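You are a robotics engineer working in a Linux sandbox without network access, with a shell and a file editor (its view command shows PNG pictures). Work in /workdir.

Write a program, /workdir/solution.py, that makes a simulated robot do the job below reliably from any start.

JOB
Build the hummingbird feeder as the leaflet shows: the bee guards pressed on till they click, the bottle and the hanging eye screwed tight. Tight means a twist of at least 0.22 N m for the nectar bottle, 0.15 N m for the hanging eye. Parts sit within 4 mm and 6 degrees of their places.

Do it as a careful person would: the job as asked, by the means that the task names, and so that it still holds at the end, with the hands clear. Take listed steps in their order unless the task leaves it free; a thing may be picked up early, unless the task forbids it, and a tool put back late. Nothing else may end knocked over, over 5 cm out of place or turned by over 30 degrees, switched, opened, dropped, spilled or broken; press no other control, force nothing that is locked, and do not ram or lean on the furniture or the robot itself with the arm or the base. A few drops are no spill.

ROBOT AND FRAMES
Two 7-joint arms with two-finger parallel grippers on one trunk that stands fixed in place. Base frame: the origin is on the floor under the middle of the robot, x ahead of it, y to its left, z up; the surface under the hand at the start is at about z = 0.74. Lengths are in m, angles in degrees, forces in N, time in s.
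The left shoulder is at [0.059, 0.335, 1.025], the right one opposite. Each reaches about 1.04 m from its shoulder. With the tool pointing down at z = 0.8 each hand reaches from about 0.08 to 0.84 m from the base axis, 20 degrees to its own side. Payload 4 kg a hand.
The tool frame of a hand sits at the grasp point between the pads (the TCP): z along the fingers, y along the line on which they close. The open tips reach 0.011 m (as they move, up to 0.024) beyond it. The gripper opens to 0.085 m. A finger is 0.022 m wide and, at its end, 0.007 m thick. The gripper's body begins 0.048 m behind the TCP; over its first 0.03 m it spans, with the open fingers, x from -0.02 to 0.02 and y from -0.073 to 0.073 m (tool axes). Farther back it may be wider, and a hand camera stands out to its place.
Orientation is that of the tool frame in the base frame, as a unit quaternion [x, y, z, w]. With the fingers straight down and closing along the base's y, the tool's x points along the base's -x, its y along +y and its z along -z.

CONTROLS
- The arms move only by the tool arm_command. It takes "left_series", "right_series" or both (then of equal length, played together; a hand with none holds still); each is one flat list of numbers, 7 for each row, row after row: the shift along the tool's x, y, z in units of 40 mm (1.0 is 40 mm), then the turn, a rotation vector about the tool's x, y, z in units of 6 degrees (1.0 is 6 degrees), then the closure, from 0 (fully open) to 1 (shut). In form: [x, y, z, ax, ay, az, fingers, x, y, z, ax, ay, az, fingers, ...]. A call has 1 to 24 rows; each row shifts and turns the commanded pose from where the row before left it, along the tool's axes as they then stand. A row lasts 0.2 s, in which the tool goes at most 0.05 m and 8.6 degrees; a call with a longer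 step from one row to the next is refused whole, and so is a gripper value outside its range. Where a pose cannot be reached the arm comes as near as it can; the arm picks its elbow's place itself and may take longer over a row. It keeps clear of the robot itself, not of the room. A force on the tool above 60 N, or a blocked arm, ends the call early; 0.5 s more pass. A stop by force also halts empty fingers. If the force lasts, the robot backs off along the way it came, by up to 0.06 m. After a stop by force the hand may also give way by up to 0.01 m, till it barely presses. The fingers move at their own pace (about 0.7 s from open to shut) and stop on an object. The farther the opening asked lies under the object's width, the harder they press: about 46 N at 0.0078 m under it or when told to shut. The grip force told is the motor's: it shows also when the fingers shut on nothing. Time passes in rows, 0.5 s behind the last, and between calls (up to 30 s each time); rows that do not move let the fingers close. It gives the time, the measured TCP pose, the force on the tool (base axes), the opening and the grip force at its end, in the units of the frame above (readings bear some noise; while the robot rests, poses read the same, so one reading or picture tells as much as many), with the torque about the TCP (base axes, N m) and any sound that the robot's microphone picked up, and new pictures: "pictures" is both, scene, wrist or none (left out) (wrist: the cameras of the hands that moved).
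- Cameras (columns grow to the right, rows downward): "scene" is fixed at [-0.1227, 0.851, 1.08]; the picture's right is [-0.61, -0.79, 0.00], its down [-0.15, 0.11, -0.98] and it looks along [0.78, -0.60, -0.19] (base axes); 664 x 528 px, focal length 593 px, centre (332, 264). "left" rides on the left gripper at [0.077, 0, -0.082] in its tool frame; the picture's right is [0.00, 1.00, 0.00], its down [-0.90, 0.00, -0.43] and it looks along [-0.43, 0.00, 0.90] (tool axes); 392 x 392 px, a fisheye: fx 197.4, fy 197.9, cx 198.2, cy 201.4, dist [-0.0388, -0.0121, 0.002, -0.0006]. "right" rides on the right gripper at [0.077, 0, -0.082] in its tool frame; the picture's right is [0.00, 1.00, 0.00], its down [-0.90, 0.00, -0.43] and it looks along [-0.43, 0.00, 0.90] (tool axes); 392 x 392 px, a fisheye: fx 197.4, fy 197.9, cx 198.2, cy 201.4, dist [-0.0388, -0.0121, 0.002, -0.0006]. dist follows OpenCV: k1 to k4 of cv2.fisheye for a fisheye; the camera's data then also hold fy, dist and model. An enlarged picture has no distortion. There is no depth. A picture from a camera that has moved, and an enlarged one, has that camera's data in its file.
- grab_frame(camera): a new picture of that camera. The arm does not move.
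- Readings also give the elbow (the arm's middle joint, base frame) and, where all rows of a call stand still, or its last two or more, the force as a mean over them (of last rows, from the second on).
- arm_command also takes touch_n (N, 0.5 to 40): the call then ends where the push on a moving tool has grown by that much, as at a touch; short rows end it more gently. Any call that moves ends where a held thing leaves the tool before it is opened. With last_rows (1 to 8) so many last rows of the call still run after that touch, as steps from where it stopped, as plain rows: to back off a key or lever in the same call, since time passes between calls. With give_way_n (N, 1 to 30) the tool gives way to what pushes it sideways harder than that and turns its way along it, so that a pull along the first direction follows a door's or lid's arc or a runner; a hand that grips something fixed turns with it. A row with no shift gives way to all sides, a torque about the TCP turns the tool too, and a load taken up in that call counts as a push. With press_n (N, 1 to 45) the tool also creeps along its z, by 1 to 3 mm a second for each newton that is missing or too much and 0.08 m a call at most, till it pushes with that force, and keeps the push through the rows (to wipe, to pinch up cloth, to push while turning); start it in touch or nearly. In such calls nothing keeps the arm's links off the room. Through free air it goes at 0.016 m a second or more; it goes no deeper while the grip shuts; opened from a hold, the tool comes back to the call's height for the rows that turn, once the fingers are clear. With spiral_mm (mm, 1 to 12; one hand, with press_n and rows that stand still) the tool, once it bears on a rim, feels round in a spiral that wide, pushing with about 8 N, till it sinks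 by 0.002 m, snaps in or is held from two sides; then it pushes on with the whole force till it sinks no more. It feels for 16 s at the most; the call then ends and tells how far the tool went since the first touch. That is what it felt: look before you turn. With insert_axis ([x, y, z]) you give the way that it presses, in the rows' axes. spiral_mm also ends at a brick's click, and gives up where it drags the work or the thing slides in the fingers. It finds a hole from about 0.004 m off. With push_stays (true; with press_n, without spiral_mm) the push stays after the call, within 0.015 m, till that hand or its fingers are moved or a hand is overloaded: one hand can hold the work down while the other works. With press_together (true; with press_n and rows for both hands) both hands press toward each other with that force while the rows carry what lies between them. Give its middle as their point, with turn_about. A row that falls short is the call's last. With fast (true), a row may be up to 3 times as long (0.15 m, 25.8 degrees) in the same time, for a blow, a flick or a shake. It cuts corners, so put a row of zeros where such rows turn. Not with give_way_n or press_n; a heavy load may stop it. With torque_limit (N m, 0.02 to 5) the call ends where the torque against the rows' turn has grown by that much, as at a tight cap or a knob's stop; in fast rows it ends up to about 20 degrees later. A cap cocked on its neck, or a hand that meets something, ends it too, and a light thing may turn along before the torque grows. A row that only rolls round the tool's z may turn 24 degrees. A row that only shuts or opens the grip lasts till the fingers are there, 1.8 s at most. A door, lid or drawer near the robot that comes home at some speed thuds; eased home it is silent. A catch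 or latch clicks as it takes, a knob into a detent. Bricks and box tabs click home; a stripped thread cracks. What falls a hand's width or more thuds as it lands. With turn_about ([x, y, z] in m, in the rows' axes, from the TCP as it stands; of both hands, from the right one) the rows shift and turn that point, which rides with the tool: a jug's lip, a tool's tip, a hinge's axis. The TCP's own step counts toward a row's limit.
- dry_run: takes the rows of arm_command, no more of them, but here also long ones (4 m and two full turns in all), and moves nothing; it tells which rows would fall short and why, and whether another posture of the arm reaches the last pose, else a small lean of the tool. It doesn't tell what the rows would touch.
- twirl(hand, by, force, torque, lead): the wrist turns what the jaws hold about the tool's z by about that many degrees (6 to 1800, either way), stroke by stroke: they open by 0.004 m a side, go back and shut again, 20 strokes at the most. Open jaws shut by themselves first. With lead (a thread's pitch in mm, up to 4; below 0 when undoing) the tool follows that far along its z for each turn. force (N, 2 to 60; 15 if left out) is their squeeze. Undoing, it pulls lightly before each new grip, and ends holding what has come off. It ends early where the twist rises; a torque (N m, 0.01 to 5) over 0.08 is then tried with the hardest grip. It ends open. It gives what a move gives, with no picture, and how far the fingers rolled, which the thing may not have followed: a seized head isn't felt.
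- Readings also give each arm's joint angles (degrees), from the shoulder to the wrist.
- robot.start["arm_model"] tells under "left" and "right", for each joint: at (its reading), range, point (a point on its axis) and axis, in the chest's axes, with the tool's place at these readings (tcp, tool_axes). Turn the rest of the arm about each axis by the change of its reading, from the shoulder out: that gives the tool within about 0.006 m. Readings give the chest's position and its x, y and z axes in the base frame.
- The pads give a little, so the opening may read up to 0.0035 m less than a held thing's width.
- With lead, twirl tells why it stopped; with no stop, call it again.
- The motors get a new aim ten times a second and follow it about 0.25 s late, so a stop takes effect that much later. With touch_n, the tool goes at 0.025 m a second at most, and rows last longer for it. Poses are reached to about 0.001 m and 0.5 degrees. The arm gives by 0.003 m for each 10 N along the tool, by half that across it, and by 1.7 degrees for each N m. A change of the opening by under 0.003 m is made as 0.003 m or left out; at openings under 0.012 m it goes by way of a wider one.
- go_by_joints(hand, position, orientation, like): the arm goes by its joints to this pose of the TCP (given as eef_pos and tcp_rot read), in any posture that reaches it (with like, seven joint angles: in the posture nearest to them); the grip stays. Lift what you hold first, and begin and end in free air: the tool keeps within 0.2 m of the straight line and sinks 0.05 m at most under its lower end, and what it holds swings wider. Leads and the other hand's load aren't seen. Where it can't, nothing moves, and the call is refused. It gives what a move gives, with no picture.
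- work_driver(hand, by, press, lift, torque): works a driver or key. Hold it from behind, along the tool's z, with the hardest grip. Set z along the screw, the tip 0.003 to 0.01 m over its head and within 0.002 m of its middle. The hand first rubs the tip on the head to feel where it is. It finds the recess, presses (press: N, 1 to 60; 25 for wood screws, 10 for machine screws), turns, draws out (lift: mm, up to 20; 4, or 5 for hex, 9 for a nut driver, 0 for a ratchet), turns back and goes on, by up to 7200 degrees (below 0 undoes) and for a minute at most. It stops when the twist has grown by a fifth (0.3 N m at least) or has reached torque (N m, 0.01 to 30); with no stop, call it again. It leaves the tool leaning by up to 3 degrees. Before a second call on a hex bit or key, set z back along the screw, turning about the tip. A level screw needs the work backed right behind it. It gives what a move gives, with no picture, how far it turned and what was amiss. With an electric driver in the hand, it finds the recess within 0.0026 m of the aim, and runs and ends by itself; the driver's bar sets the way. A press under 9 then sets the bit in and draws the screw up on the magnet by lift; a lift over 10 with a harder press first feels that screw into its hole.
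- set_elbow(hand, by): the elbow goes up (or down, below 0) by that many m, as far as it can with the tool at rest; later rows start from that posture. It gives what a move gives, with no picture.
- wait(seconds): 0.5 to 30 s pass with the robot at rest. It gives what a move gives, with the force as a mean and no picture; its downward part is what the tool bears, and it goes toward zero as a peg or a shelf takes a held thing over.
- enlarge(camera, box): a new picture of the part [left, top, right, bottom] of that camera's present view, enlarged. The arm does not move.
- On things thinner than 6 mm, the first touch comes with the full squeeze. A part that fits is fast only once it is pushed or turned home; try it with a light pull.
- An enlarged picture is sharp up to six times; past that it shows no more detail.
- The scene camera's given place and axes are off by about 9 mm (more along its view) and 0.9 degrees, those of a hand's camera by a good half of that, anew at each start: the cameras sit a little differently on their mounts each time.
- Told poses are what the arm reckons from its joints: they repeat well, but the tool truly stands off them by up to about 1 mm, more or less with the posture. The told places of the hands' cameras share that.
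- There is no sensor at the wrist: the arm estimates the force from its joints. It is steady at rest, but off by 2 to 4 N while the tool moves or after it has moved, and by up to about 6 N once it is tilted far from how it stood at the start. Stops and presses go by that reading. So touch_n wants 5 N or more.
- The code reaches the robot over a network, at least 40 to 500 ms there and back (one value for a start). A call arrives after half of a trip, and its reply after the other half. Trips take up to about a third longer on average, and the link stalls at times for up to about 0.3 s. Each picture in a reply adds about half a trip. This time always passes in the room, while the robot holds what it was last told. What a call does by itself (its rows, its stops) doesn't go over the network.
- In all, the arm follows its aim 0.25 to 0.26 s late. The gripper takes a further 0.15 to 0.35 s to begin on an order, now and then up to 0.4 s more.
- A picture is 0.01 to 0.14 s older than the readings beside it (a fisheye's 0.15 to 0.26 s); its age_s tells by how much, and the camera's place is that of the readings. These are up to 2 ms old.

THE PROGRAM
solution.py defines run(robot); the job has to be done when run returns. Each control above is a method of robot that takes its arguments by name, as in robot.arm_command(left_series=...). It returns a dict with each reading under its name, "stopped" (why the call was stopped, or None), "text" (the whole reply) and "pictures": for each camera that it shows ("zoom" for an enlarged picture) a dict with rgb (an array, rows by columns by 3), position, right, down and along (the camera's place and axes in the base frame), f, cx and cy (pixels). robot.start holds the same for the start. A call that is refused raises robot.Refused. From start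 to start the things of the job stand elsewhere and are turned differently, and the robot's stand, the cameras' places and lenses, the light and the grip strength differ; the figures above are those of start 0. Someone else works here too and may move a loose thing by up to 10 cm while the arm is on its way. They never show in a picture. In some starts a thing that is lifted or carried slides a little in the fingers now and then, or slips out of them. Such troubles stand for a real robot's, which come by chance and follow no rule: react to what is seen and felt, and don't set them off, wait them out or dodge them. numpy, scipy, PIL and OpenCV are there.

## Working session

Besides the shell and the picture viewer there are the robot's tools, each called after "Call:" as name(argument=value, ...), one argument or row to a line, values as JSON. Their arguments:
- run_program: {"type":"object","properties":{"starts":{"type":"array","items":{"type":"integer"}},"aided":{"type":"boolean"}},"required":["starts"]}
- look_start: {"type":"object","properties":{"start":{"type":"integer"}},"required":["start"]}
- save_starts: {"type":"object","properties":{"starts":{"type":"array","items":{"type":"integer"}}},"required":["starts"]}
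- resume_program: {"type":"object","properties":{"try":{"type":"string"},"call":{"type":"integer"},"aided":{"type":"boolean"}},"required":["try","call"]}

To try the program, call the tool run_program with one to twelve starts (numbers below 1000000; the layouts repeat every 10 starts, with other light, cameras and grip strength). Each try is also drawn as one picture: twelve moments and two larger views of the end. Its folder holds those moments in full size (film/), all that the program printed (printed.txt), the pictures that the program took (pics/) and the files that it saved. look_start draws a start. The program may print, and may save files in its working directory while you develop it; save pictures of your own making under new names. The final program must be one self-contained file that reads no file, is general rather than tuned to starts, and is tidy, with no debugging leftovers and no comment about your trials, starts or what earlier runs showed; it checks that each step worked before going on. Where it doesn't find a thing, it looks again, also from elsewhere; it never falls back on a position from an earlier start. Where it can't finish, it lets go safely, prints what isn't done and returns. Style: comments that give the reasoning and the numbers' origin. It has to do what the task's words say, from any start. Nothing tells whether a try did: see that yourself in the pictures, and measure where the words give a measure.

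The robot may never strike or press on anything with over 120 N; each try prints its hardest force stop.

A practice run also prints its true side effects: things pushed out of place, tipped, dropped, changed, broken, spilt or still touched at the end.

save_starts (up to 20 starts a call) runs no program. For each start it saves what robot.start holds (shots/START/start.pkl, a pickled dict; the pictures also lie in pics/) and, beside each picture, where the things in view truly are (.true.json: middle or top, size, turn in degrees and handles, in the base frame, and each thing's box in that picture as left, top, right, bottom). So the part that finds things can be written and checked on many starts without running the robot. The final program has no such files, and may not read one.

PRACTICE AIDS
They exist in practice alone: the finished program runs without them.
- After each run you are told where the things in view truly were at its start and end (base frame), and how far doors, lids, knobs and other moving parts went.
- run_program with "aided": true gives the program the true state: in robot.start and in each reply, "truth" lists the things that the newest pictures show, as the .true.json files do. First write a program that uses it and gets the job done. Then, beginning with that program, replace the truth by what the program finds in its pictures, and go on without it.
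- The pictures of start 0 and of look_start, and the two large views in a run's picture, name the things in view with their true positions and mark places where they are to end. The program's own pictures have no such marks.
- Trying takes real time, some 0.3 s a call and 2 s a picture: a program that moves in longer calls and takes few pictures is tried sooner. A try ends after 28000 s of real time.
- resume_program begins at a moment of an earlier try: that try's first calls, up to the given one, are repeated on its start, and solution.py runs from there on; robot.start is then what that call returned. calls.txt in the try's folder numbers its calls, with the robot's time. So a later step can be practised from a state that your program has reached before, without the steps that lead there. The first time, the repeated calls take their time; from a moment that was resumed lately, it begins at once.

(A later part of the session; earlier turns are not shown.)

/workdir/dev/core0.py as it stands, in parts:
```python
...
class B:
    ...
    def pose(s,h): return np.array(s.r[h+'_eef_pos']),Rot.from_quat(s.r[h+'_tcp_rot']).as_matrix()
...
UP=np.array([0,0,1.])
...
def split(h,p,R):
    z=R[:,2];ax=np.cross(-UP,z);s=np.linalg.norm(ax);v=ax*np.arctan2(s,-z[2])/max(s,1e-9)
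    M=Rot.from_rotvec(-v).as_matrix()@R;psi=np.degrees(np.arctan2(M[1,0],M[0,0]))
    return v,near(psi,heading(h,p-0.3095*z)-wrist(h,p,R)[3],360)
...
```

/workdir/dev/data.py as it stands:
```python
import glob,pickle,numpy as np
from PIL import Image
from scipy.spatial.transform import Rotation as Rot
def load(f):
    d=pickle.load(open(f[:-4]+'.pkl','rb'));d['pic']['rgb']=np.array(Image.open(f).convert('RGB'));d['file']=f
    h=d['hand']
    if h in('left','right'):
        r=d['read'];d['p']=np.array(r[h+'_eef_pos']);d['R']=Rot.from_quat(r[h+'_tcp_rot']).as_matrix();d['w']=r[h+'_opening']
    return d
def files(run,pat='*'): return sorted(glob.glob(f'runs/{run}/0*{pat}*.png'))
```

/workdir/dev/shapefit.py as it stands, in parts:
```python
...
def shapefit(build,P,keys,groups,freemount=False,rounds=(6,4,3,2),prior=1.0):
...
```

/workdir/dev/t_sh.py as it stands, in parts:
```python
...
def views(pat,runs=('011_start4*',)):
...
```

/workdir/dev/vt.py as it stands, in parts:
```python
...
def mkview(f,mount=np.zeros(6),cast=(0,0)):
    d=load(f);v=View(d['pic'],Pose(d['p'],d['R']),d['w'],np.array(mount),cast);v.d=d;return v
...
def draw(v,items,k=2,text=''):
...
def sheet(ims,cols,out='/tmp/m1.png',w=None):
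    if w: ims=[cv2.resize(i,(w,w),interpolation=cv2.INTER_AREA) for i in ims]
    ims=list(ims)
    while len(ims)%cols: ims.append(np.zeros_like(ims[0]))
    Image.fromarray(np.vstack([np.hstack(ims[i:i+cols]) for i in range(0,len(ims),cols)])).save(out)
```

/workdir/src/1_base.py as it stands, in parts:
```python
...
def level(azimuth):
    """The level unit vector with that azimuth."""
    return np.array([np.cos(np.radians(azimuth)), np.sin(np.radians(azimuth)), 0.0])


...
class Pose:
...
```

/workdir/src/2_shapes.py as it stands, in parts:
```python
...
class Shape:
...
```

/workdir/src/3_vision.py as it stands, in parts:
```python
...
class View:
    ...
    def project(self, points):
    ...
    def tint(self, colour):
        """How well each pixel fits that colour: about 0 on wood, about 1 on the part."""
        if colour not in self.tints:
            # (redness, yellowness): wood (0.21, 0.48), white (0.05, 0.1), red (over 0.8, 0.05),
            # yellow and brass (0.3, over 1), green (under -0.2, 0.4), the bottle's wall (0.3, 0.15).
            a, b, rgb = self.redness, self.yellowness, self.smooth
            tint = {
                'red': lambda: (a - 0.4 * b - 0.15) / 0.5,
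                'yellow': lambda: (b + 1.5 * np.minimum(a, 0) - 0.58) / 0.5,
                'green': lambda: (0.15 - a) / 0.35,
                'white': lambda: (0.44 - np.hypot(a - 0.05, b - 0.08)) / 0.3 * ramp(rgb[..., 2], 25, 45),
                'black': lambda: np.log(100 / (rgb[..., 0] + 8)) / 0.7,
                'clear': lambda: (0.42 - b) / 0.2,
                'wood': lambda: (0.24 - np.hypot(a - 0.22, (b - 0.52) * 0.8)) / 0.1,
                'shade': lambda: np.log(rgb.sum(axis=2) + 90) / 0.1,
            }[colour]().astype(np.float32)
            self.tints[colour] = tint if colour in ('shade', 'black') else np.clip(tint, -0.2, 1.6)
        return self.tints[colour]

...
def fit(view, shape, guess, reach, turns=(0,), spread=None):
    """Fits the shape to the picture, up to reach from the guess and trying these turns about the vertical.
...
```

View /tmp/m1.png

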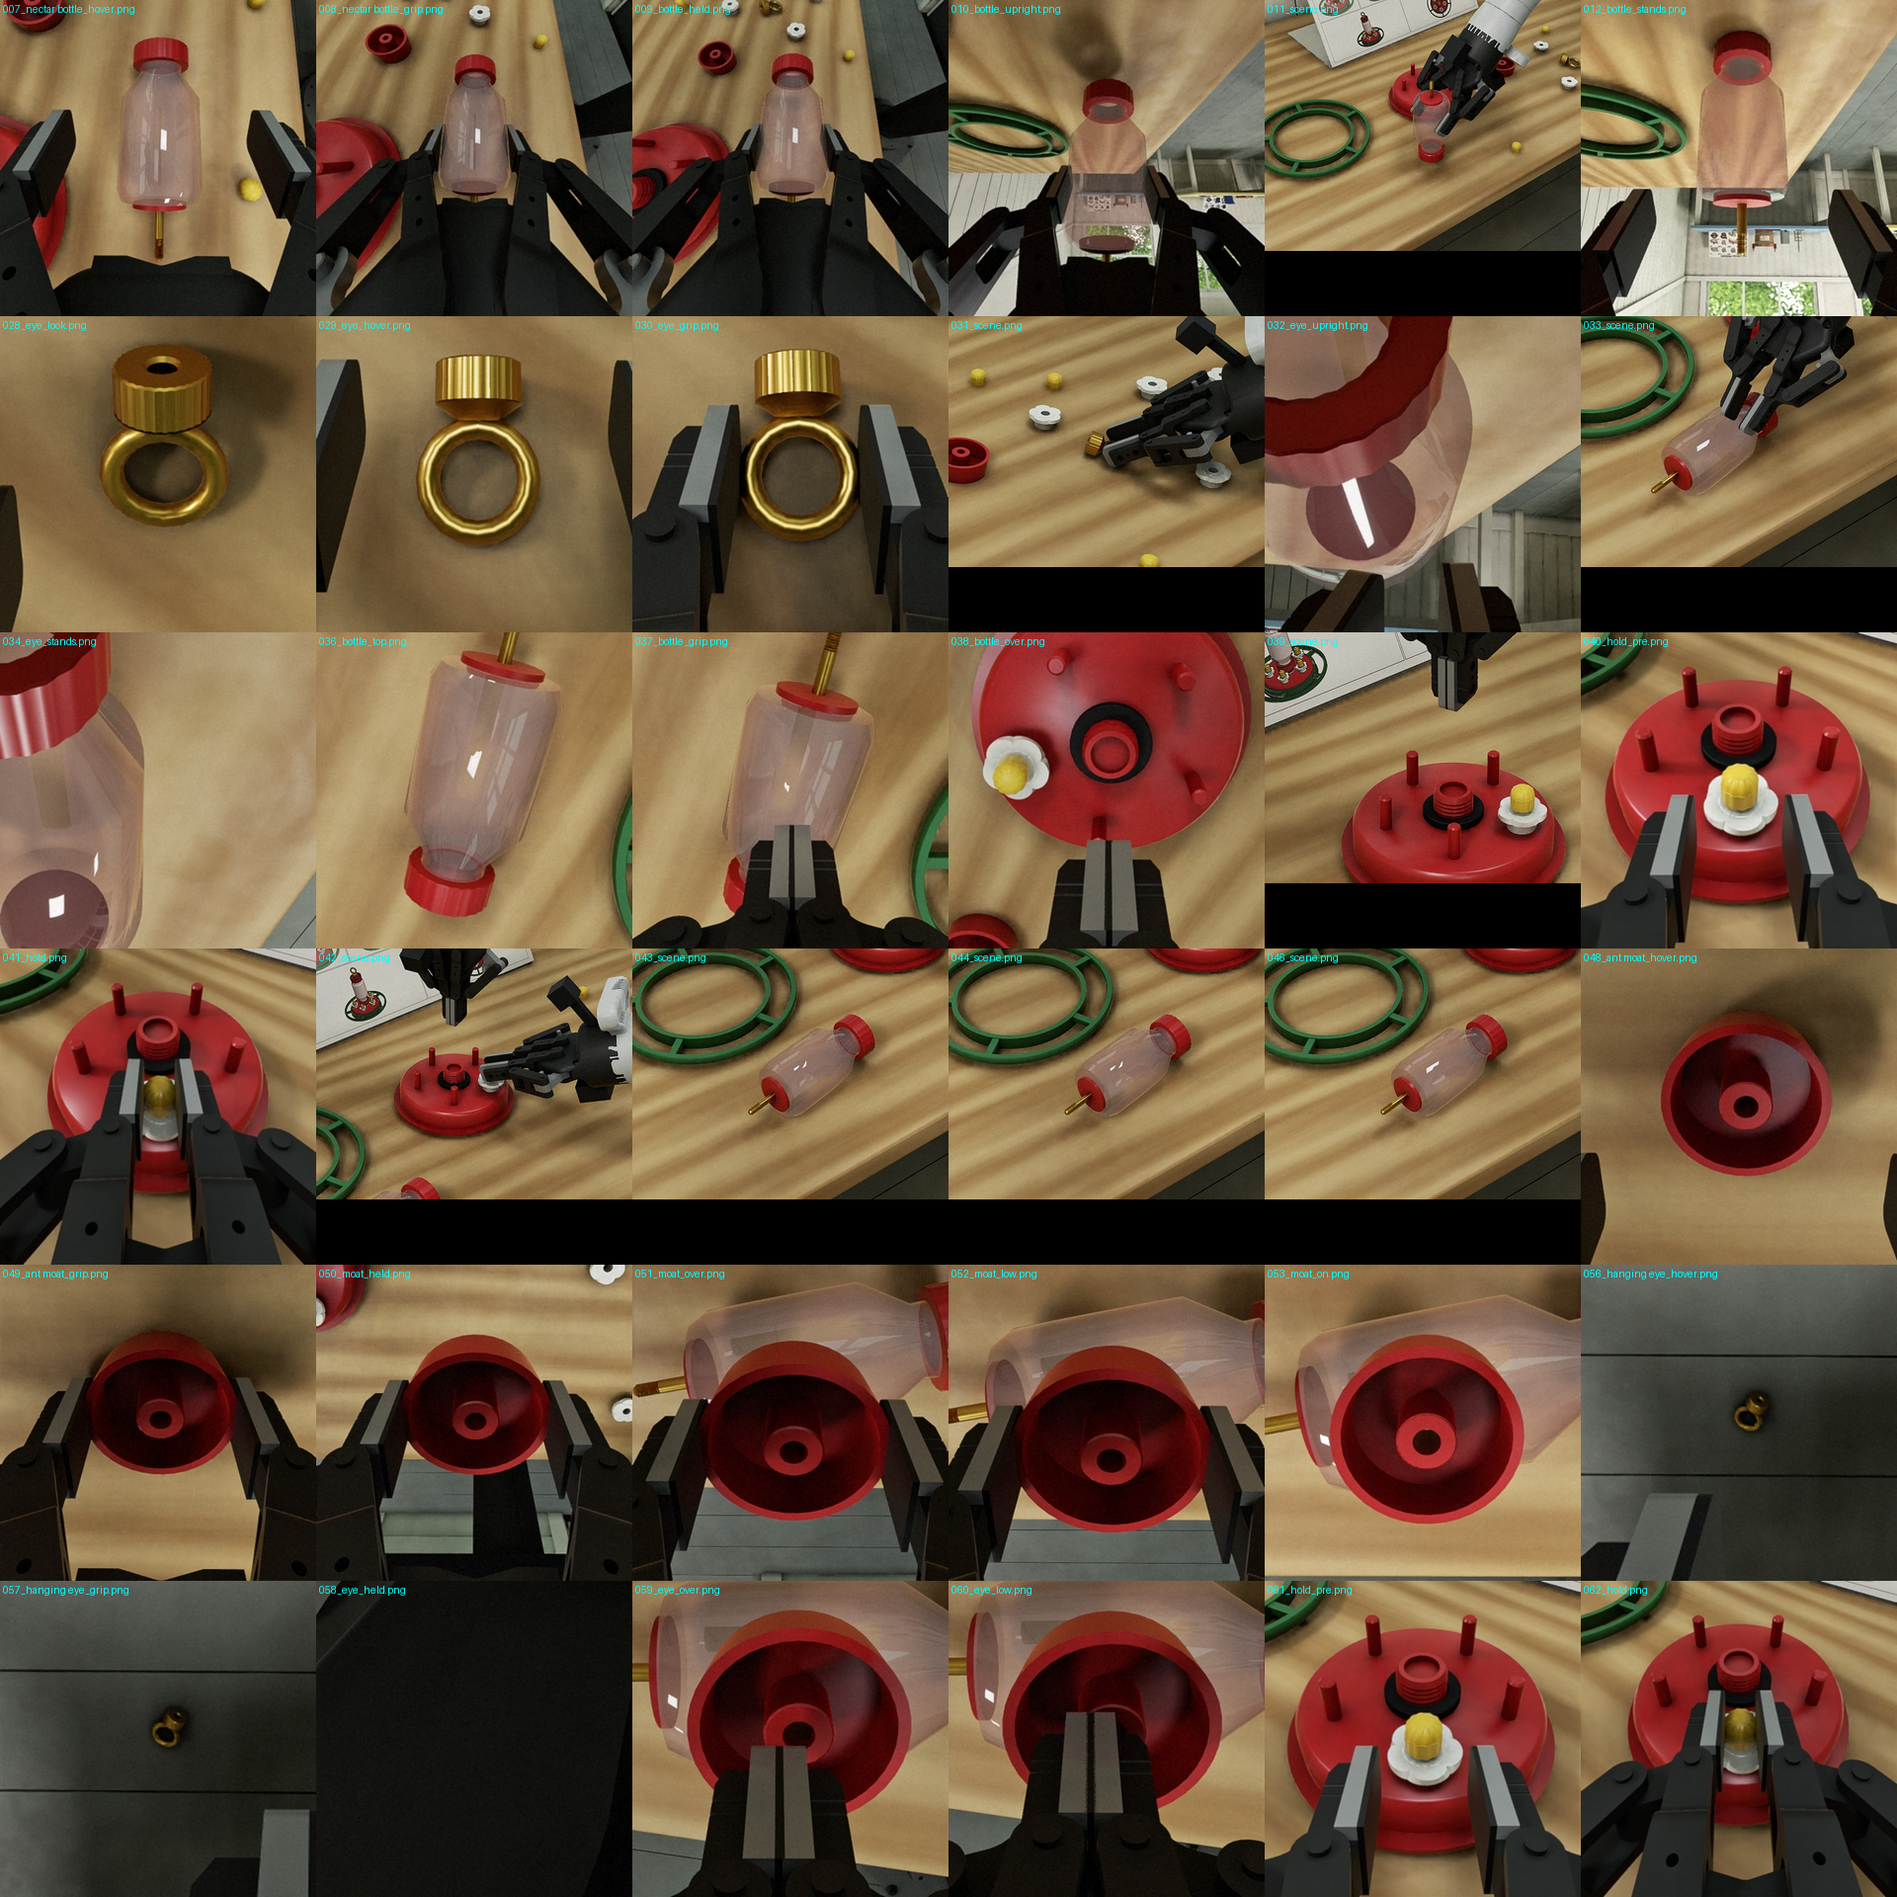

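```bash
cd /workdir; grep -n -A75 "hold model" runs/010_start0/log.txt | cut -c1-210 | head -100
```

```text
99:hold model 0.4872847596605708 -167.54746979041644 43.074038350475504 173.94312727829129
100-[120.1] joints r p=[0.6288,0.1898,0.8857] e=[-0.1,-0.0,-0.0] [-0.2,0.3,0.3] F=[-2.1,4.9,-4.0] T=[-0.17,-0.4,-0.51] w=0.0852 gf=0.1 q7=60.3  
101-[14.1, 70.5, -55.2, 97.9, -20.6, -56.5, 60.3]
102-[121.7] pre r p=[0.6441,0.2007,0.8183] e=[0.2,-0.4,-0.6] [0.1,0.1,0.3] F=[-2.2,4.9,-4.0] T=[-0.07,-0.31,-0.53] w=0.0276 gf=0.0 q7=58.0  
103-[123.4] in r p=[0.6734,0.2237,0.8044] e=[-0.5,-0.1,-0.8] [0.1,0.1,0.2] F=[-1.9,4.7,-3.4] T=[-0.18,-0.28,-0.4] w=0.0276 gf=0.0 q7=58.5  
104-[124.7] grip r p=[0.6739,0.2232,0.8057] e=[0.0,-0.6,0.5] [0.1,0.1,0.2] F=[-1.8,4.9,-3.6] T=[-0.27,-0.33,-0.46] w=0.0153 gf=45.4 q7=58.5  
105-   TRUE feeder base [0.722, 0.26, 0.767] 91.0 0 [0.74, 0.795]
106-[18.0, 81.2, -51.4, 83.3, -13.2, -50.9, 58.5]
107-[126.5] press l p=[0.7224,0.2601,0.8915] e=[-0.1,-0.2,2.8] [0.1,-0.1,0.2] F=[-4.0,-1.4,4.1] T=[0.38,-0.5,0.13] w=0.0576 gf=45.4 q7=-115.9  
108-   tau -0.005829999999999558
109-131.1 stroke tot 240 tau -0.008 RF [-2.1, 4.9, -3.7] RT -0.44 LT -0.03 LF [-0.4, -1.8, 4.5] lag 0.36 z 0.8896 q7 97.5  
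110-   TRUE feeder base [0.723, 0.259, 0.767] 89.0 0 [0.74, 0.794]
111-   TRUE nectar bottle [0.723, 0.259, 0.853] 31.0 0 [0.78, 0.925]
112-[138.8] regrip l p=[0.7225,0.2603,0.8897] e=[-0.0,0.0,3.1] [-0.1,0.1,-0.0] F=[-1.0,-1.8,4.1] T=[0.22,0.0,-0.13] w=0.0579 gf=45.6 q7=-108.5  
113-   tau 0.0012100000000004885
114-143.4 stroke tot 480 tau 0.143 RF [-2.4, 4.9, -3.7] RT -0.58 LT -0.09 LF [-2.6, -3.1, 4.5] lag 0.00 z 0.8875 q7 98.2  
115-   TRUE feeder base [0.722, 0.26, 0.767] 90.0 0 [0.74, 0.794]
116-   TRUE nectar bottle [0.722, 0.26, 0.851] 152.0 0 [0.778, 0.923]
117-[151.0] regrip l p=[0.7221,0.2598,0.8871] e=[-0.4,-0.5,2.6] [-0.1,0.1,0.4] F=[-2.0,-1.0,4.8] T=[0.33,-0.2,0.01] w=0.0576 gf=45.5 q7=-108.0  
118-   tau 0.18531000000000042
119-151.9 ramp tot 495 tau 0.185 RF [-1.8, 5.0, -3.9] RT -0.64 LT 0.07 LF [-1.4, -0.2, 3.3] lag 0.37 z 0.887 q7 -96.3  
120-152.9 ramp tot 510 tau 0.204 RF [-1.9, 5.1, -3.9] RT -0.65 LT -0.08 LF [-3.0, -0.7, 5.5] lag 0.26 z 0.8869 q7 -84.6  
121-153.8 ramp tot 525 tau 0.189 RF [-1.9, 5.0, -3.8] RT -0.64 LT -0.13 LF [0.7, -3.0, 2.6] lag 0.46 z 0.8868 q7 -73.7  
122-154.7 ramp tot 540 tau 0.188 RF [-2.0, 4.9, -3.9] RT -0.64 LT 0.03 LF [-0.5, 0.5, 3.4] lag 0.26 z 0.8866 q7 -62.3  
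123-155.6 ramp tot 555 tau 0.204 RF [-2.3, 5.0, -3.8] RT -0.64 LT -0.08 LF [0.5, 0.3, 3.0] lag 0.18 z 0.8865 q7 -51.2  
124-156.5 ramp tot 570 tau 0.227 RF [-2.5, 5.1, -3.8] RT -0.65 LT -0.16 LF [-0.5, 0.8, 2.1] lag 0.16 z 0.8864 q7 -40.2  
125-157.4 ramp tot 585 tau 0.224 RF [-2.7, 5.1, -3.7] RT -0.64 LT -0.04 LF [-0.2, -0.5, 2.9] lag 0.43 z 0.8863 q7 -29.2  
126-158.3 ramp tot 600 tau 0.219 RF [-2.7, 5.0, -3.8] RT -0.64 LT 0.01 LF [-1.7, -1.5, 4.9] lag 0.49 z 0.8862 q7 -17.9  
127-159.2 ramp tot 615 tau 0.242 RF [-2.4, 5.5, -3.8] RT -0.65 LT 0.0 LF [-1.0, -0.9, 5.6] lag 0.33 z 0.8861 q7 -6.0  
128-160.2 ramp tot 630 tau 0.228 RF [-2.7, 5.2, -3.7] RT -0.64 LT -0.1 LF [-0.7, -2.1, 3.9] lag 0.13 z 0.886 q7 6.1  
129-161.1 ramp tot 645 tau 0.215 RF [-2.6, 5.2, -3.8] RT -0.63 LT -0.13 LF [-1.6, -2.1, 3.4] lag 0.33 z 0.8858 q7 20.1  
130-162.1 ramp tot 660 tau 0.211 RF [-2.5, 5.2, -3.8] RT -0.63 LT 0.12 LF [-2.1, -2.2, 4.8] lag 0.35 z 0.8857 q7 34.2  
131-163.0 ramp tot 675 tau 0.225 RF [-2.6, 5.2, -3.8] RT -0.64 LT -0.09 LF [-0.4, -2.2, 4.4] lag 0.37 z 0.8855 q7 48.4  
132-164.0 ramp tot 690 tau 0.226 RF [-2.5, 5.3, -3.9] RT -0.64 LT 0.03 LF [-2.2, -3.3, 5.1] lag 0.42 z 0.8854 q7 62.8  
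133-164.9 ramp tot 705 tau 0.223 RF [-2.3, 5.4, -3.7] RT -0.64 LT -0.05 LF [-0.3, -2.1, 3.7] lag 0.14 z 0.8853 q7 77.3  
134-165.8 ramp tot 720 tau 0.243 RF [-2.3, 5.4, -3.8] RT -0.66 LT -0.03 LF [-3.0, -2.8, 4.8] lag 0.16 z 0.8852 q7 91.7  
135-166.8 ramp tot 735 tau 0.303 RF [-3.8, 8.7, -4.0] RT -0.49 LT 0.27 LF [0.1, -2.9, 2.7] lag 0.80 z 0.8852 q7 105.5  
136-167.7 ramp tot 738 tau 0.393 RF [-3.6, 9.9, -4.0] RT -0.52 LT 0.23 LF [-0.6, -3.8, 2.6] lag 0.71 z 0.8855 q7 108.6  
137-168.6 ramp tot 741 tau 0.320 RF [-4.8, 9.5, -3.0] RT -0.43 LT 0.34 LF [-0.8, -5.1, 2.4] lag 0.88 z 0.8859 q7 111.4  
138-   TRUE feeder base [0.723, 0.255, 0.768] 77.0 1 [0.74, 0.796]
139-   TRUE nectar bottle [0.723, 0.256, 0.849] -109.0 1 [0.776, 0.922]
140-[176.0] regrip l p=[0.7227,0.2606,0.8864] e=[0.2,0.3,3.5] [-0.1,0.1,0.6] F=[0.7,0.7,4.5] T=[0.14,0.02,-0.17] w=0.0579 gf=45.5 q7=-88.5  
141-   tau 0.2297400000000004
142-177.1 ramp tot 756 tau 0.469 RF [-6.6, 8.3, -3.0] RT -0.57 LT 0.24 LF [0.9, -0.9, 4.7] lag 0.99 z 0.8869 q7 -77.5  
143-178.1 ramp tot 759 tau 0.399 RF [-7.2, 8.4, -3.0] RT -0.48 LT 0.24 LF [2.2, -1.8, 4.9] lag 0.98 z 0.8871 q7 -74.5  
144-179.0 ramp tot 762 tau 0.456 RF [-7.3, 10.2, -3.5] RT -0.44 LT 0.27 LF [1.4, -2.4, 3.6] lag 0.81 z 0.8872 q7 -71.8  
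145-180.0 ramp tot 765 tau 0.528 RF [-7.3, 11.1, -3.6] RT -0.46 LT 0.42 LF [2.2, -4.2, 3.9] lag 1.04 z 0.8873 q7 -69.1  
146-180.8 ramp tot 768 tau 0.621 RF [-7.8, 11.8, -3.5] RT -0.5 LT 0.44 LF [1.7, -6.1, 4.5] lag 1.01 z 0.8874 q7 -66.2  
147-181.7 ramp tot 771 tau 0.788 RF [-8.3, 13.3, -3.4] RT -0.57 LT 0.59 LF [1.5, -5.9, 5.3] lag 0.89 z 0.8877 q7 -63.4  
148-182.6 ramp tot 774 tau 0.735 RF [-7.8, 14.6, -3.8] RT -0.46 LT 0.56 LF [3.2, -7.1, 4.3] lag 0.84 z 0.8879 q7 -60.4  
149-183.6 ramp tot 777 tau 0.756 RF [-7.5, 15.7, -3.1] RT -0.43 LT 0.63 LF [3.6, -10.2, 5.3] lag 1.01 z 0.8883 q7 -57.9  
150-184.5 ramp tot 780 tau 0.736 RF [-7.4, 16.9, -3.1] RT -0.34 LT 0.63 LF [2.9, -12.0, 6.5] lag 1.08 z 0.8886 q7 -55.2  
151-185.4 ramp tot 783 tau 0.818 RF [-7.1, 17.8, -2.8] RT -0.38 LT 0.69 LF [1.7, -12.7, 8.6] lag 1.15 z 0.8891 q7 -52.4  
152-186.4 ramp tot 786 tau 0.810 RF [-7.3, 18.5, -2.6] RT -0.33 LT 0.84 LF [2.2, -11.8, 7.6] lag 1.28 z 0.8891 q7 -49.8  
153-187.3 ramp tot 789 tau 0.696 RF [-6.7, 19.6, -3.2] RT -0.17 LT 0.89 LF [1.0, -13.0, 8.8] lag 1.21 z 0.8896 q7 -47.0  
154-188.2 ramp tot 792 tau 0.794 RF [-6.0, 20.5, -3.1] RT -0.23 LT 0.93 LF [1.0, -14.3, 9.2] lag 1.29 z 0.89 q7 -44.3  
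155-189.1 ramp tot 795 tau 0.836 RF [-6.3, 20.8, -3.3] RT -0.25 LT 0.89 LF [1.5, -15.0, 7.8] lag 1.41 z 0.89 q7 -41.5  
156-190.0 ramp tot 798 tau 0.720 RF [-6.4, 20.2, -3.0] RT -0.16 LT 0.74 LF [2.1, -12.6, 7.4] lag 0.96 z 0.8902 q7 -38.1  
157-191.0 ramp tot 801 tau 0.677 RF [-8.1, 19.0, -2.9] RT -0.13 LT 0.9 LF [1.4, -13.9, 8.0] lag 1.13 z 0.8901 q7 -35.5  
158-192.0 ramp tot 804 tau 0.812 RF [-7.4, 20.1, -2.8] RT -0.22 LT 0.87 LF [1.6, -14.2, 8.1] lag 1.45 z 0.8905 q7 -33.0  
159-192.9 ramp tot 807 tau 0.989 RF [-7.8, 21.6, -3.1] RT -0.29 LT 0.91 LF [0.4, -14.1, 8.9] lag 1.44 z 0.8905 q7 -30.3  
160-193.8 ramp tot 810 tau 1.003 RF [-7.5, 22.7, -3.3] RT -0.25 LT 0.82 LF [1.1, -15.6, 9.7] lag 1.36 z 0.8907 q7 -27.4  
161-194.7 ramp tot 813 tau 1.009 RF [-8.3, 23.1, -2.5] RT -0.21 LT 1.04 LF [0.7, -17.4, 8.9] lag 1.52 z 0.8909 q7 -24.7  
162-195.6 ramp tot 816 tau 1.094 RF [-7.4, 24.7, -3.4] RT -0.22 LT 1.18 LF [0.9, -17.8, 8.7] lag 1.57 z 0.8909 q7 -22.1  
163-196.6 ramp tot 819 tau 1.228 RF [-6.6, 26.6, -2.8] RT -0.25 LT 1.16 LF [0.4, -18.6, 8.0] lag 1.63 z 0.8913 q7 -19.4  
164-197.4 ramp tot 822 tau 1.420 RF [-6.7, 27.3, -2.9] RT -0.41 LT 1.21 LF [1.3, -18.8, 7.8] lag 1.61 z 0.8918 q7 -16.4  
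165-198.3 ramp tot 825 tau 1.516 RF [-6.0, 28.3, -3.3] RT -0.46 LT 1.3 LF [-1.1, -19.6, 9.4] lag 1.71 z 0.892 q7 -13.6  
166-199.2 ramp tot 828 tau 1.566 RF [-5.3, 29.3, -3.0] RT -0.47 LT 1.17 LF [-1.7, -21.1, 10.0] lag 1.58 z 0.8926 q7 -10.6  
167-200.1 ramp tot 831 tau 1.540 RF [-5.4, 29.9, -2.7] RT -0.4 LT 1.2 LF [-1.6, -21.1, 10.5] lag 1.70 z 0.8926 q7 -8.1  
168-201.0 ramp tot 834 tau 1.504 RF [-4.0, 30.6, -2.9] RT -0.36 LT 1.35 LF [-2.9, -22.5, 11.6] lag 1.71 z 0.893 q7 -5.4  
169-201.9 ramp tot 837 tau 1.389 RF [-3.8, 30.7, -2.6] RT -0.25 LT 1.27 LF [-2.7, -22.5, 11.3] lag 1.49 z 0.8934 q7 -2.7  
170-202.8 ramp tot 840 tau 1.349 RF [-4.6, 29.5, -2.4] RT -0.26 LT 1.06 LF [-1.9, -22.7, 12.5] lag 1.17 z 0.8949 q7 0.7  
171-203.6 ramp tot 843 tau 1.394 RF [-5.1, 29.6, -2.5] RT -0.28 LT 1.12 LF [-0.8, -23.5, 12.6] lag 1.30 z 0.8955 q7 3.3  
172-204.6 ramp tot 846 tau 1.413 RF [-5.7, 29.8, -2.4] RT -0.26 LT 1.26 LF [-0.3, -22.7, 13.2] lag 1.21 z 0.8958 q7 6.1  
173-205.4 ramp tot 849 tau 1.289 RF [-7.3, 27.6, -2.3] RT -0.24 LT 0.92 LF [2.2, -21.9, 13.5] lag 0.65 z 0.8973 q7 10.1  
174-206.8 ramp tot 852 tau 1.020 RF [-10.1, 23.4, -1.3] RT -0.13 LT 0.43 LF [9.8, -15.7, 19.2] lag 0.20 z 0.9017 q7 13.4  
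```

```bash
cd /workdir; python3 - <<'E'
import pickle,glob
d=pickle.load(open(glob.glob('runs/011_start41/075*.pkl')[0],'rb'))
print(d['read']['text']);print(d['read'].keys());print(d['pic']);print(d['truth'][0])
s=pickle.load(open('shots/0/start.pkl','rb'));print(s.keys());print(s['arm_model']['left'])
E
grep -h -o "\['[^]]*\]" runs/01*/log.txt runs/009*/log.txt | sed 's/[0-9.]\+/N/g' | cut -c1-260 | sort | uniq -c | sort -rn | head -20; grep -h -o "q7=[-0-9.]* [a-zA-Z].*" runs/0*/log.txt | sed 's/[-0-9.]\+/N/g' | cut -c1-150| sort | uniq -c | sort -rn | head -12
```

```text
clock: 193.3
left_eef_pos: [0.5784, 0.225, 0.8259]
left_tcp_rot: [0.976, -0.101, 0.193, 0.022]
left_wrist_force: [-1.9, 0.5, 2.1]
left_torque: [-0.14, -0.28, -0.16]
left_opening: 0.0156
left_finger_force: 32.7
left_joint angles: [0.8, 35.3, -14.6, 111.6, 35.5, 13.8, -32.3]
left_elbow: [0.3021, 0.3318, 1.3689]
right_eef_pos: [0.3491, -0.5006, 1.0029]
right_tcp_rot: [0.985, -0.175, 0.0, -0.001]
right_wrist_force: [2.3, 0.6, -1.0]
right_torque: [0.09, 0.47, -0.16]
right_opening: 0.0851
right_finger_force: 0.1
right_joint angles: [36.2, 27.0, 95.0, 109.4, -28.0, 75.0, 47.2]
right_elbow: [0.2261, -0.224, 1.397]
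left joints allow a turn about the tool's z of: [240.0, -240.0]
chest position: [-0.0, -0.0002, 1.0248]
chest axes: [[1.0, 0.0, 0.0], [0.0, 1.0, 0.0], [0.0, 0.0, 1.0]]
dict_keys(['stopped', 'text', 'clock', 'left_eef_pos', 'left_tcp_rot', 'left_wrist_force', 'left_torque', 'left_opening', 'left_finger_force', 'left_joint angles', 'left_elbow', 'right_eef_pos', 'right_tcp_rot', 'right_wrist_force', 'right_torque', 'right_opening', 'right_finger_force', 'right_joint angles', 'right_elbow', "left joints allow a turn about the tool's z of", 'chest position', 'chest axes'])
{'position': array([0.6175, 0.2171, 0.9311]), 'right': array([-0.2063, -0.9785,  0.0014]), 'down': array([-0.9772,  0.2062,  0.051 ]), 'along': array([-0.0502,  0.0092, -0.9987]), 'f': 839.2, 'cx': 194.4, 'cy': 24.6, 'age_s': 0.207}
{'name': 'feeder base', 'centre': [0.627, 0.237, 0.767], 'size': [0.148, 0.148, 0.054], 'yaw': -1.0, 'tilt': 0, 'foot_top_z': [0.74, 0.794]}
dict_keys(['stopped', 'text', 'clock', 'left_eef_pos', 'left_tcp_rot', 'left_wrist_force', 'left_torque', 'left_opening', 'left_finger_force', 'left_joint angles', 'left_elbow', 'right_eef_pos', 'right_tcp_rot', 'right_wrist_force', 'right_torque', 'right_opening', 'right_finger_force', 'right_joint angles', 'right_elbow', 'chest position', 'chest axes', 'pictures', 'arm_model'])
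{'at': [-8.94, 29.57, -43.89, 79.13, 20.39, 79.23, 145.06], 'range': [[-175.0, 175.0], [-126.0, 126.0], [-175.0, 175.0], [2.0, 145.0], [-175.0, 175.0], [-117.0, 117.0], [-175.0, 175.0]], 'point': [[0.06, 0.33, -0.1284], [0.0592, 0.3353, 0.0], [0.1607, 0.3577, 0.183], [0.2602, 0.3687, 0.3681], [0.4251, 0.2463, 0.3317], [0.5103, 0.1866, 0.3121], [0.5105, 0.1863, 0.1446]], 'axis': [[0.0, 0.0, -1.0], [-0.1553, 0.9879, 0.0], [0.4875, 0.0767, 0.8698], [0.4837, 0.8056, -0.3421], [0.8058, -0.5625, -0.1853], [0.5725, 0.8199, 0.0002], [0.0015, -0.0008, -1.0]], 'slides': [False, False, False, False, False, False, False], 'tcp': [0.5107, 0.1862, 0.0026], 'tool_axes': [[-1.0, -0.0003, -0.0015], [-0.0003, 1.0, -0.0008], [0.0015, -0.0008, -1.0]]}
    158 ['stops so far: N, the hardest at N N']
     33 ['left hand out of reach, approached as far as the arm can: row N (row N: joint N at its end (N is at the shoulder); short by N m and N degrees)']
      7 ['right hand out of reach, approached as far as the arm can: row N (row N: joint N at its end (N is at the shoulder); short by N m and N degrees)']
      5 ['the left tool went since the first touch: [N, N, -N]
      5 ['stops so far: N, the hardest at N N', "stopped in row N (left hand): the force on the tool changed by as much as was asked; the commanded pose now lies on the row's line, as far along as the tool got"]
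      4 ['right hand out of reach, approached as far as the arm can: row N (row N: joint N, N at its end (N is at the shoulder); short by N m and N degrees)']
      3 ['the left tool went since the first touch: [-N, -N, -N]
      3 ['stopped in row N (left hand): the torque grew by the amount asked; the commanded pose is now the measured one']
      3 ['stopped in row N (left hand): the held thing left the tool; the commanded pose is now the measured one']
      3 ['left hand out of reach, approached as far as the arm can: row N (row N: joint N, N at its end (N is at the shoulder); short by N m and N degrees)']
      3 ['heard: snap']
      2 ['the left tool went since the first touch: [-N, N, -N]
      2 ['stops so far: N, the hardest at N N', 'stopped in row N (left hand): the torque grew by the amount asked; the commanded pose is now the measured one']
      2 ['left hand out of reach, approached as far as the arm can: row N (row N: joint N at its end (N is at the shoulder); short by N m and N degrees)', 'stops so far: N, the hardest at N N']
      2 ['heard: thud']
      2 ['heard: snap', "stopped in row N (left hand): the force on the tool changed by as much as was asked; the commanded pose now lies on the row's line, as far along as the tool got"]
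      1 ['the left tool went since the first touch: [N, N, N]
      1 ['stops so far: N, the hardest at N N', 'stopped in row N (left hand): the force on the tool passed its limit at N N (the readings are from after the stop); the commanded pose is now the measured one']
      1 ['right hand out of reach, approached as far as the arm can: row N (row N: joint N, N, N at its end (N is at the shoulder); short by N m and N degrees)']
      1 ['left hand out of reach, approached as far as the arm can: row N (row N: joint N at its end (N is at the shoulder); short by N m and N degrees)', "stopped in row N (left hand): the force on the tool changed by as much as was asked; the commanded pose now lies
     76 qN=N stopped in row N (left hand): the force on the tool changed by as much as was asked; the commanded pose now lies on the row's line, as far along 
      7 qN=N stopped in row N (left hand): it sank and bears again, or is held from two sides; the commanded pose is now the measured one ['the left tool went
      5 qN=N stopped in row N (left hand): the held thing left the tool; the commanded pose is now the measured one ['stopped in row N (left hand): the held t
      3 qN=N stopped in row N (left hand): the torque grew by the amount asked; the commanded pose is now the measured one ['stopped in row N (left hand): the
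      3 qN=N stopped in row N (left hand): the arm was blocked (arm near the robot's body); the commanded pose is now the measured one ["stopped in row N (lef
      2 qN=N stopped in row N (left hand): the torque grew by the amount asked; the commanded pose is now the measured one ['stops so far: N, the hardest at N
      1 qN=N the jaws are shut, and hold nothing ['fingers rolled: N', 'strokes: N', 'stopped: the jaws are shut, and hold nothing']
      1 qN=N stopped in row N (left hand): the force on the tool passed its limit at N N (the readings are from after the stop); the commanded pose is now the
      1 qN=N stopped in row N (left hand): the arm was blocked (arm near the robot's body); the commanded pose is now the measured one ["left hand out of reac
```

```bash
cd /workdir; cat > /tmp/a.py <<'E'
import sys;sys.path.insert(0,'dev')
from vt import *
M=pickle.load(open('/tmp/mounts2.pkl','rb'));ims=[]
for pat in('flower_before','guard_before'):
  for f in sorted(glob.glob(f'runs/011_*/0*_{pat}.png')):
    s=int(f.split('/')[1].split('start')[1]);v=mkview(f,M[(s,'left')])
    B=[t for t in v.d['truth'] if t['name']=='feeder base'][0]
    P=[np.array(B['centre'])*FLAT+0.046*level(B['yaw']-18+72*k)+UP*0.794 for k in range(5)]
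    P=min(P,key=lambda p:np.linalg.norm(v.project(p)-[196,130]));u=v.project(P).astype(int)
    c=v.picture['rgb'][max(u[1]-60,0):u[1]+60,u[0]-60:u[0]+60]
    ims.append(cv2.resize(c,(300,300),interpolation=cv2.INTER_CUBIC))
sheet(ims,6)
E
python3 /tmp/a.py; cp /tmp/mounts2.pkl dev/mounts2.pkl
```

```text
(no output)
```

View /tmp/m1.png

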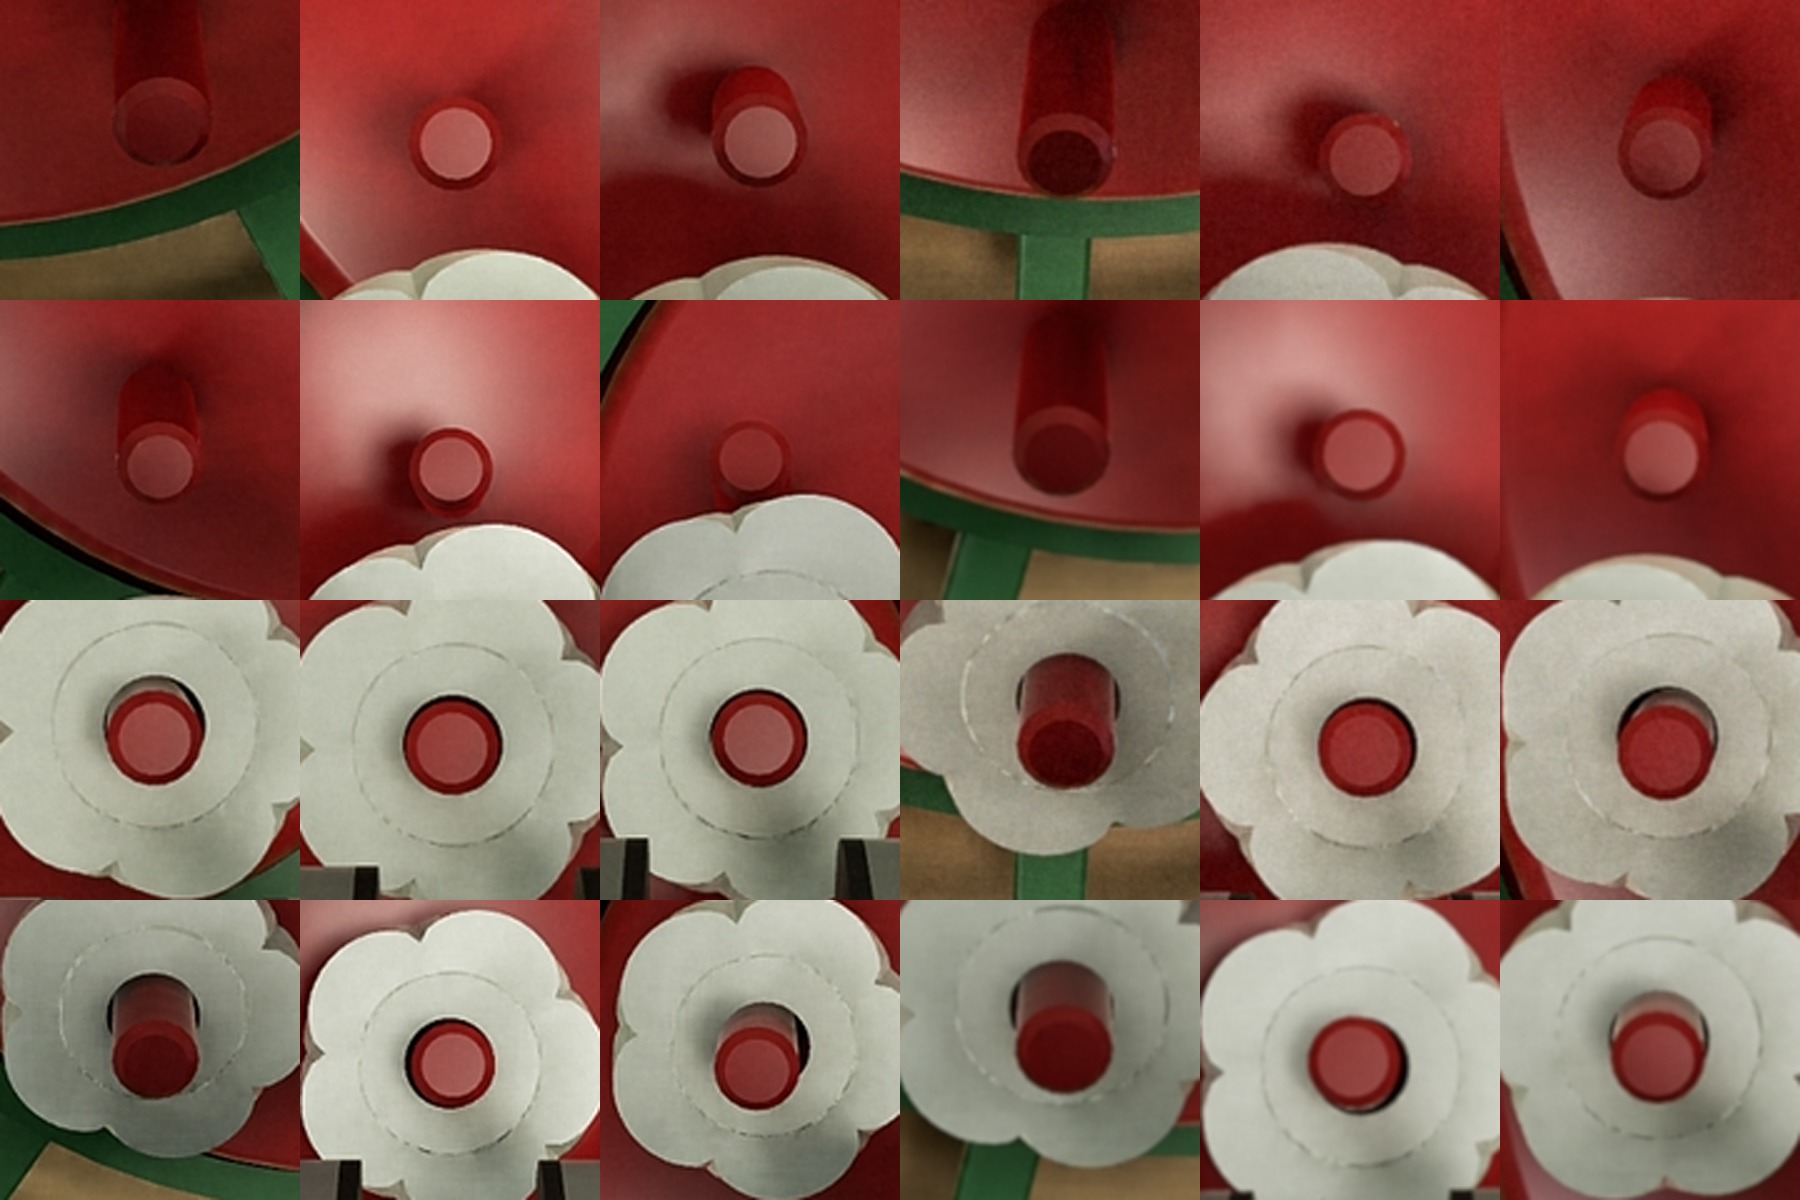

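```bash
cd /workdir; sed -i "s#'shade': lambda: np.log(rgb.sum(axis=2) + 90) / 0.1#'shade': lambda: np.log(rgb @ [0.5, 1, 1] + 50) / 0.1#" src/3_vision.py; sed -i "s#/tmp/mounts2.pkl#/workdir/dev/mounts2.pkl#" dev/t_sh.py; cat > /tmp/a.py <<'E'
import sys;sys.path.insert(0,'dev')
from t_sh import *
def post(P): return Shape({},[(0,0,54,P['r1']),(0,0,P['z2'],P['r2'])])
P=dict(r1=3.0,r2=3.85,z2=53.2);G=[]
for v in views('flower_before')+views('guard_before'):
    B=[t for t in v.d['truth'] if t['name']=='feeder base'][0]
    Q=[np.array(B['centre'])*FLAT+0.046*level(B['yaw']-18+72*k)+UP*0.74 for k in range(5)]
    Q=min(Q,key=lambda p:np.linalg.norm(v.project(p+UP*0.054)-[196,130]))
    f=fit(v,post(P),Pose(Q),0.004);G.append(dict(views=[v],pose=f.pose,mount=v.m,dof=[.02,.02,0.0003,0,0,0],Q=Q))
P=shapefit(post,P,list(P),G,False,(2,2,2,2),1.0)
for g in G:
    f=fit(g['views'][0],post(P),Pose(g['Q']),0.004);print(round(f.support,2),((f.pose.p-g['Q'])*1e3).round(1),((f.pose.p-g['pose'].p)*1e3).round(2))
ims=[]
for g in G:
    v=g['views'][0];u=(v.project(g['pose'].p+UP*0.054)*4).astype(int);ims.append(draw(v,[(post(P),g['pose'])],4)[u[1]-120:u[1]+120,u[0]-120:u[0]+120])
sheet(ims,6)
E
python3 /tmp/a.py
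```

```text
res 0.39 fat 0.61 {'r1': 2.89, 'r2': 3.81, 'z2': 52.82}
res 0.72 fat 0.77 {'r1': 2.85, 'r2': 3.76, 'z2': 52.63}
res 0.88 fat 0.69 {'r1': 2.87, 'r2': 3.74, 'z2': 52.59}
res 0.86 fat 0.63 {'r1': 2.88, 'r2': 3.75, 'z2': 52.53}
sd {'r1': 0.12, 'r2': 0.12, 'z2': 0.08}
0.87 [ 1.9 -1.1  0. ] [0.   0.02 0.48]
0.61 [ 0.3 -0.7  0. ] [-0.42 -0.23 -0.31]
0.76 [ 0.7 -0.9  0. ] [-0.08  0.05 -0.25]
0.92 [-1.1 -0.9  0. ] [ 0.14 -0.03  0.3 ]
0.92 [-0.8 -1.   0. ] [ 0.02 -0.   -0.05]
0.94 [-0.3 -1.   0. ] [-0.03  0.02 -0.13]
0.75 [-1.4 -0.4  0. ] [ 0.04 -0.02  0.16]
0.91 [-1.4  0.7  0. ] [-0.    0.01 -0.16]
0.89 [-0.7  0.3  0. ] [-0.01 -0.01  0.01]
0.88 [-0.6 -0.6  0. ] [-0.02  0.01 -0.04]
0.94 [-0.4 -0.5  0. ] [ 0.01  0.01 -0.17]
0.61 [-0.2 -0.7  0. ] [ 0.32 -0.19 -0.28]
0.98 [ 1.  -0.4  0. ] [-0.01 -0.01 -0.17]
0.76 [ 0.6 -0.1  0. ] [ 0.31 -0.04 -0.1 ]
0.83 [ 0.9 -0.9  0. ] [ 0.04 -0.14 -0.16]
0.82 [-0.4 -1.   0. ] [ 0.13 -0.05  0.2 ]
0.88 [-0.1 -1.1  0. ] [ 0.01 -0.01 -0.05]
0.94 [-0.2 -1.   0. ] [0.01 0.01 0.06]
0.91 [-1.4 -0.1  0. ] [-0.12 -0.01 -0.11]
0.91 [-1.1  0.4  0. ] [-0.    0.03 -0.03]
1.0 [-1.8  0.   0. ] [-0.03  0.01 -0.08]
0.86 [-0.5 -0.8  0. ] [ 0.2  -0.06  0.47]
0.94 [-0.8  0.1  0. ] [-0.07 -0.03  0.19]
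0.96 [-0.7 -0.2  0. ] [ 0.1  -0.03  0.55]
```

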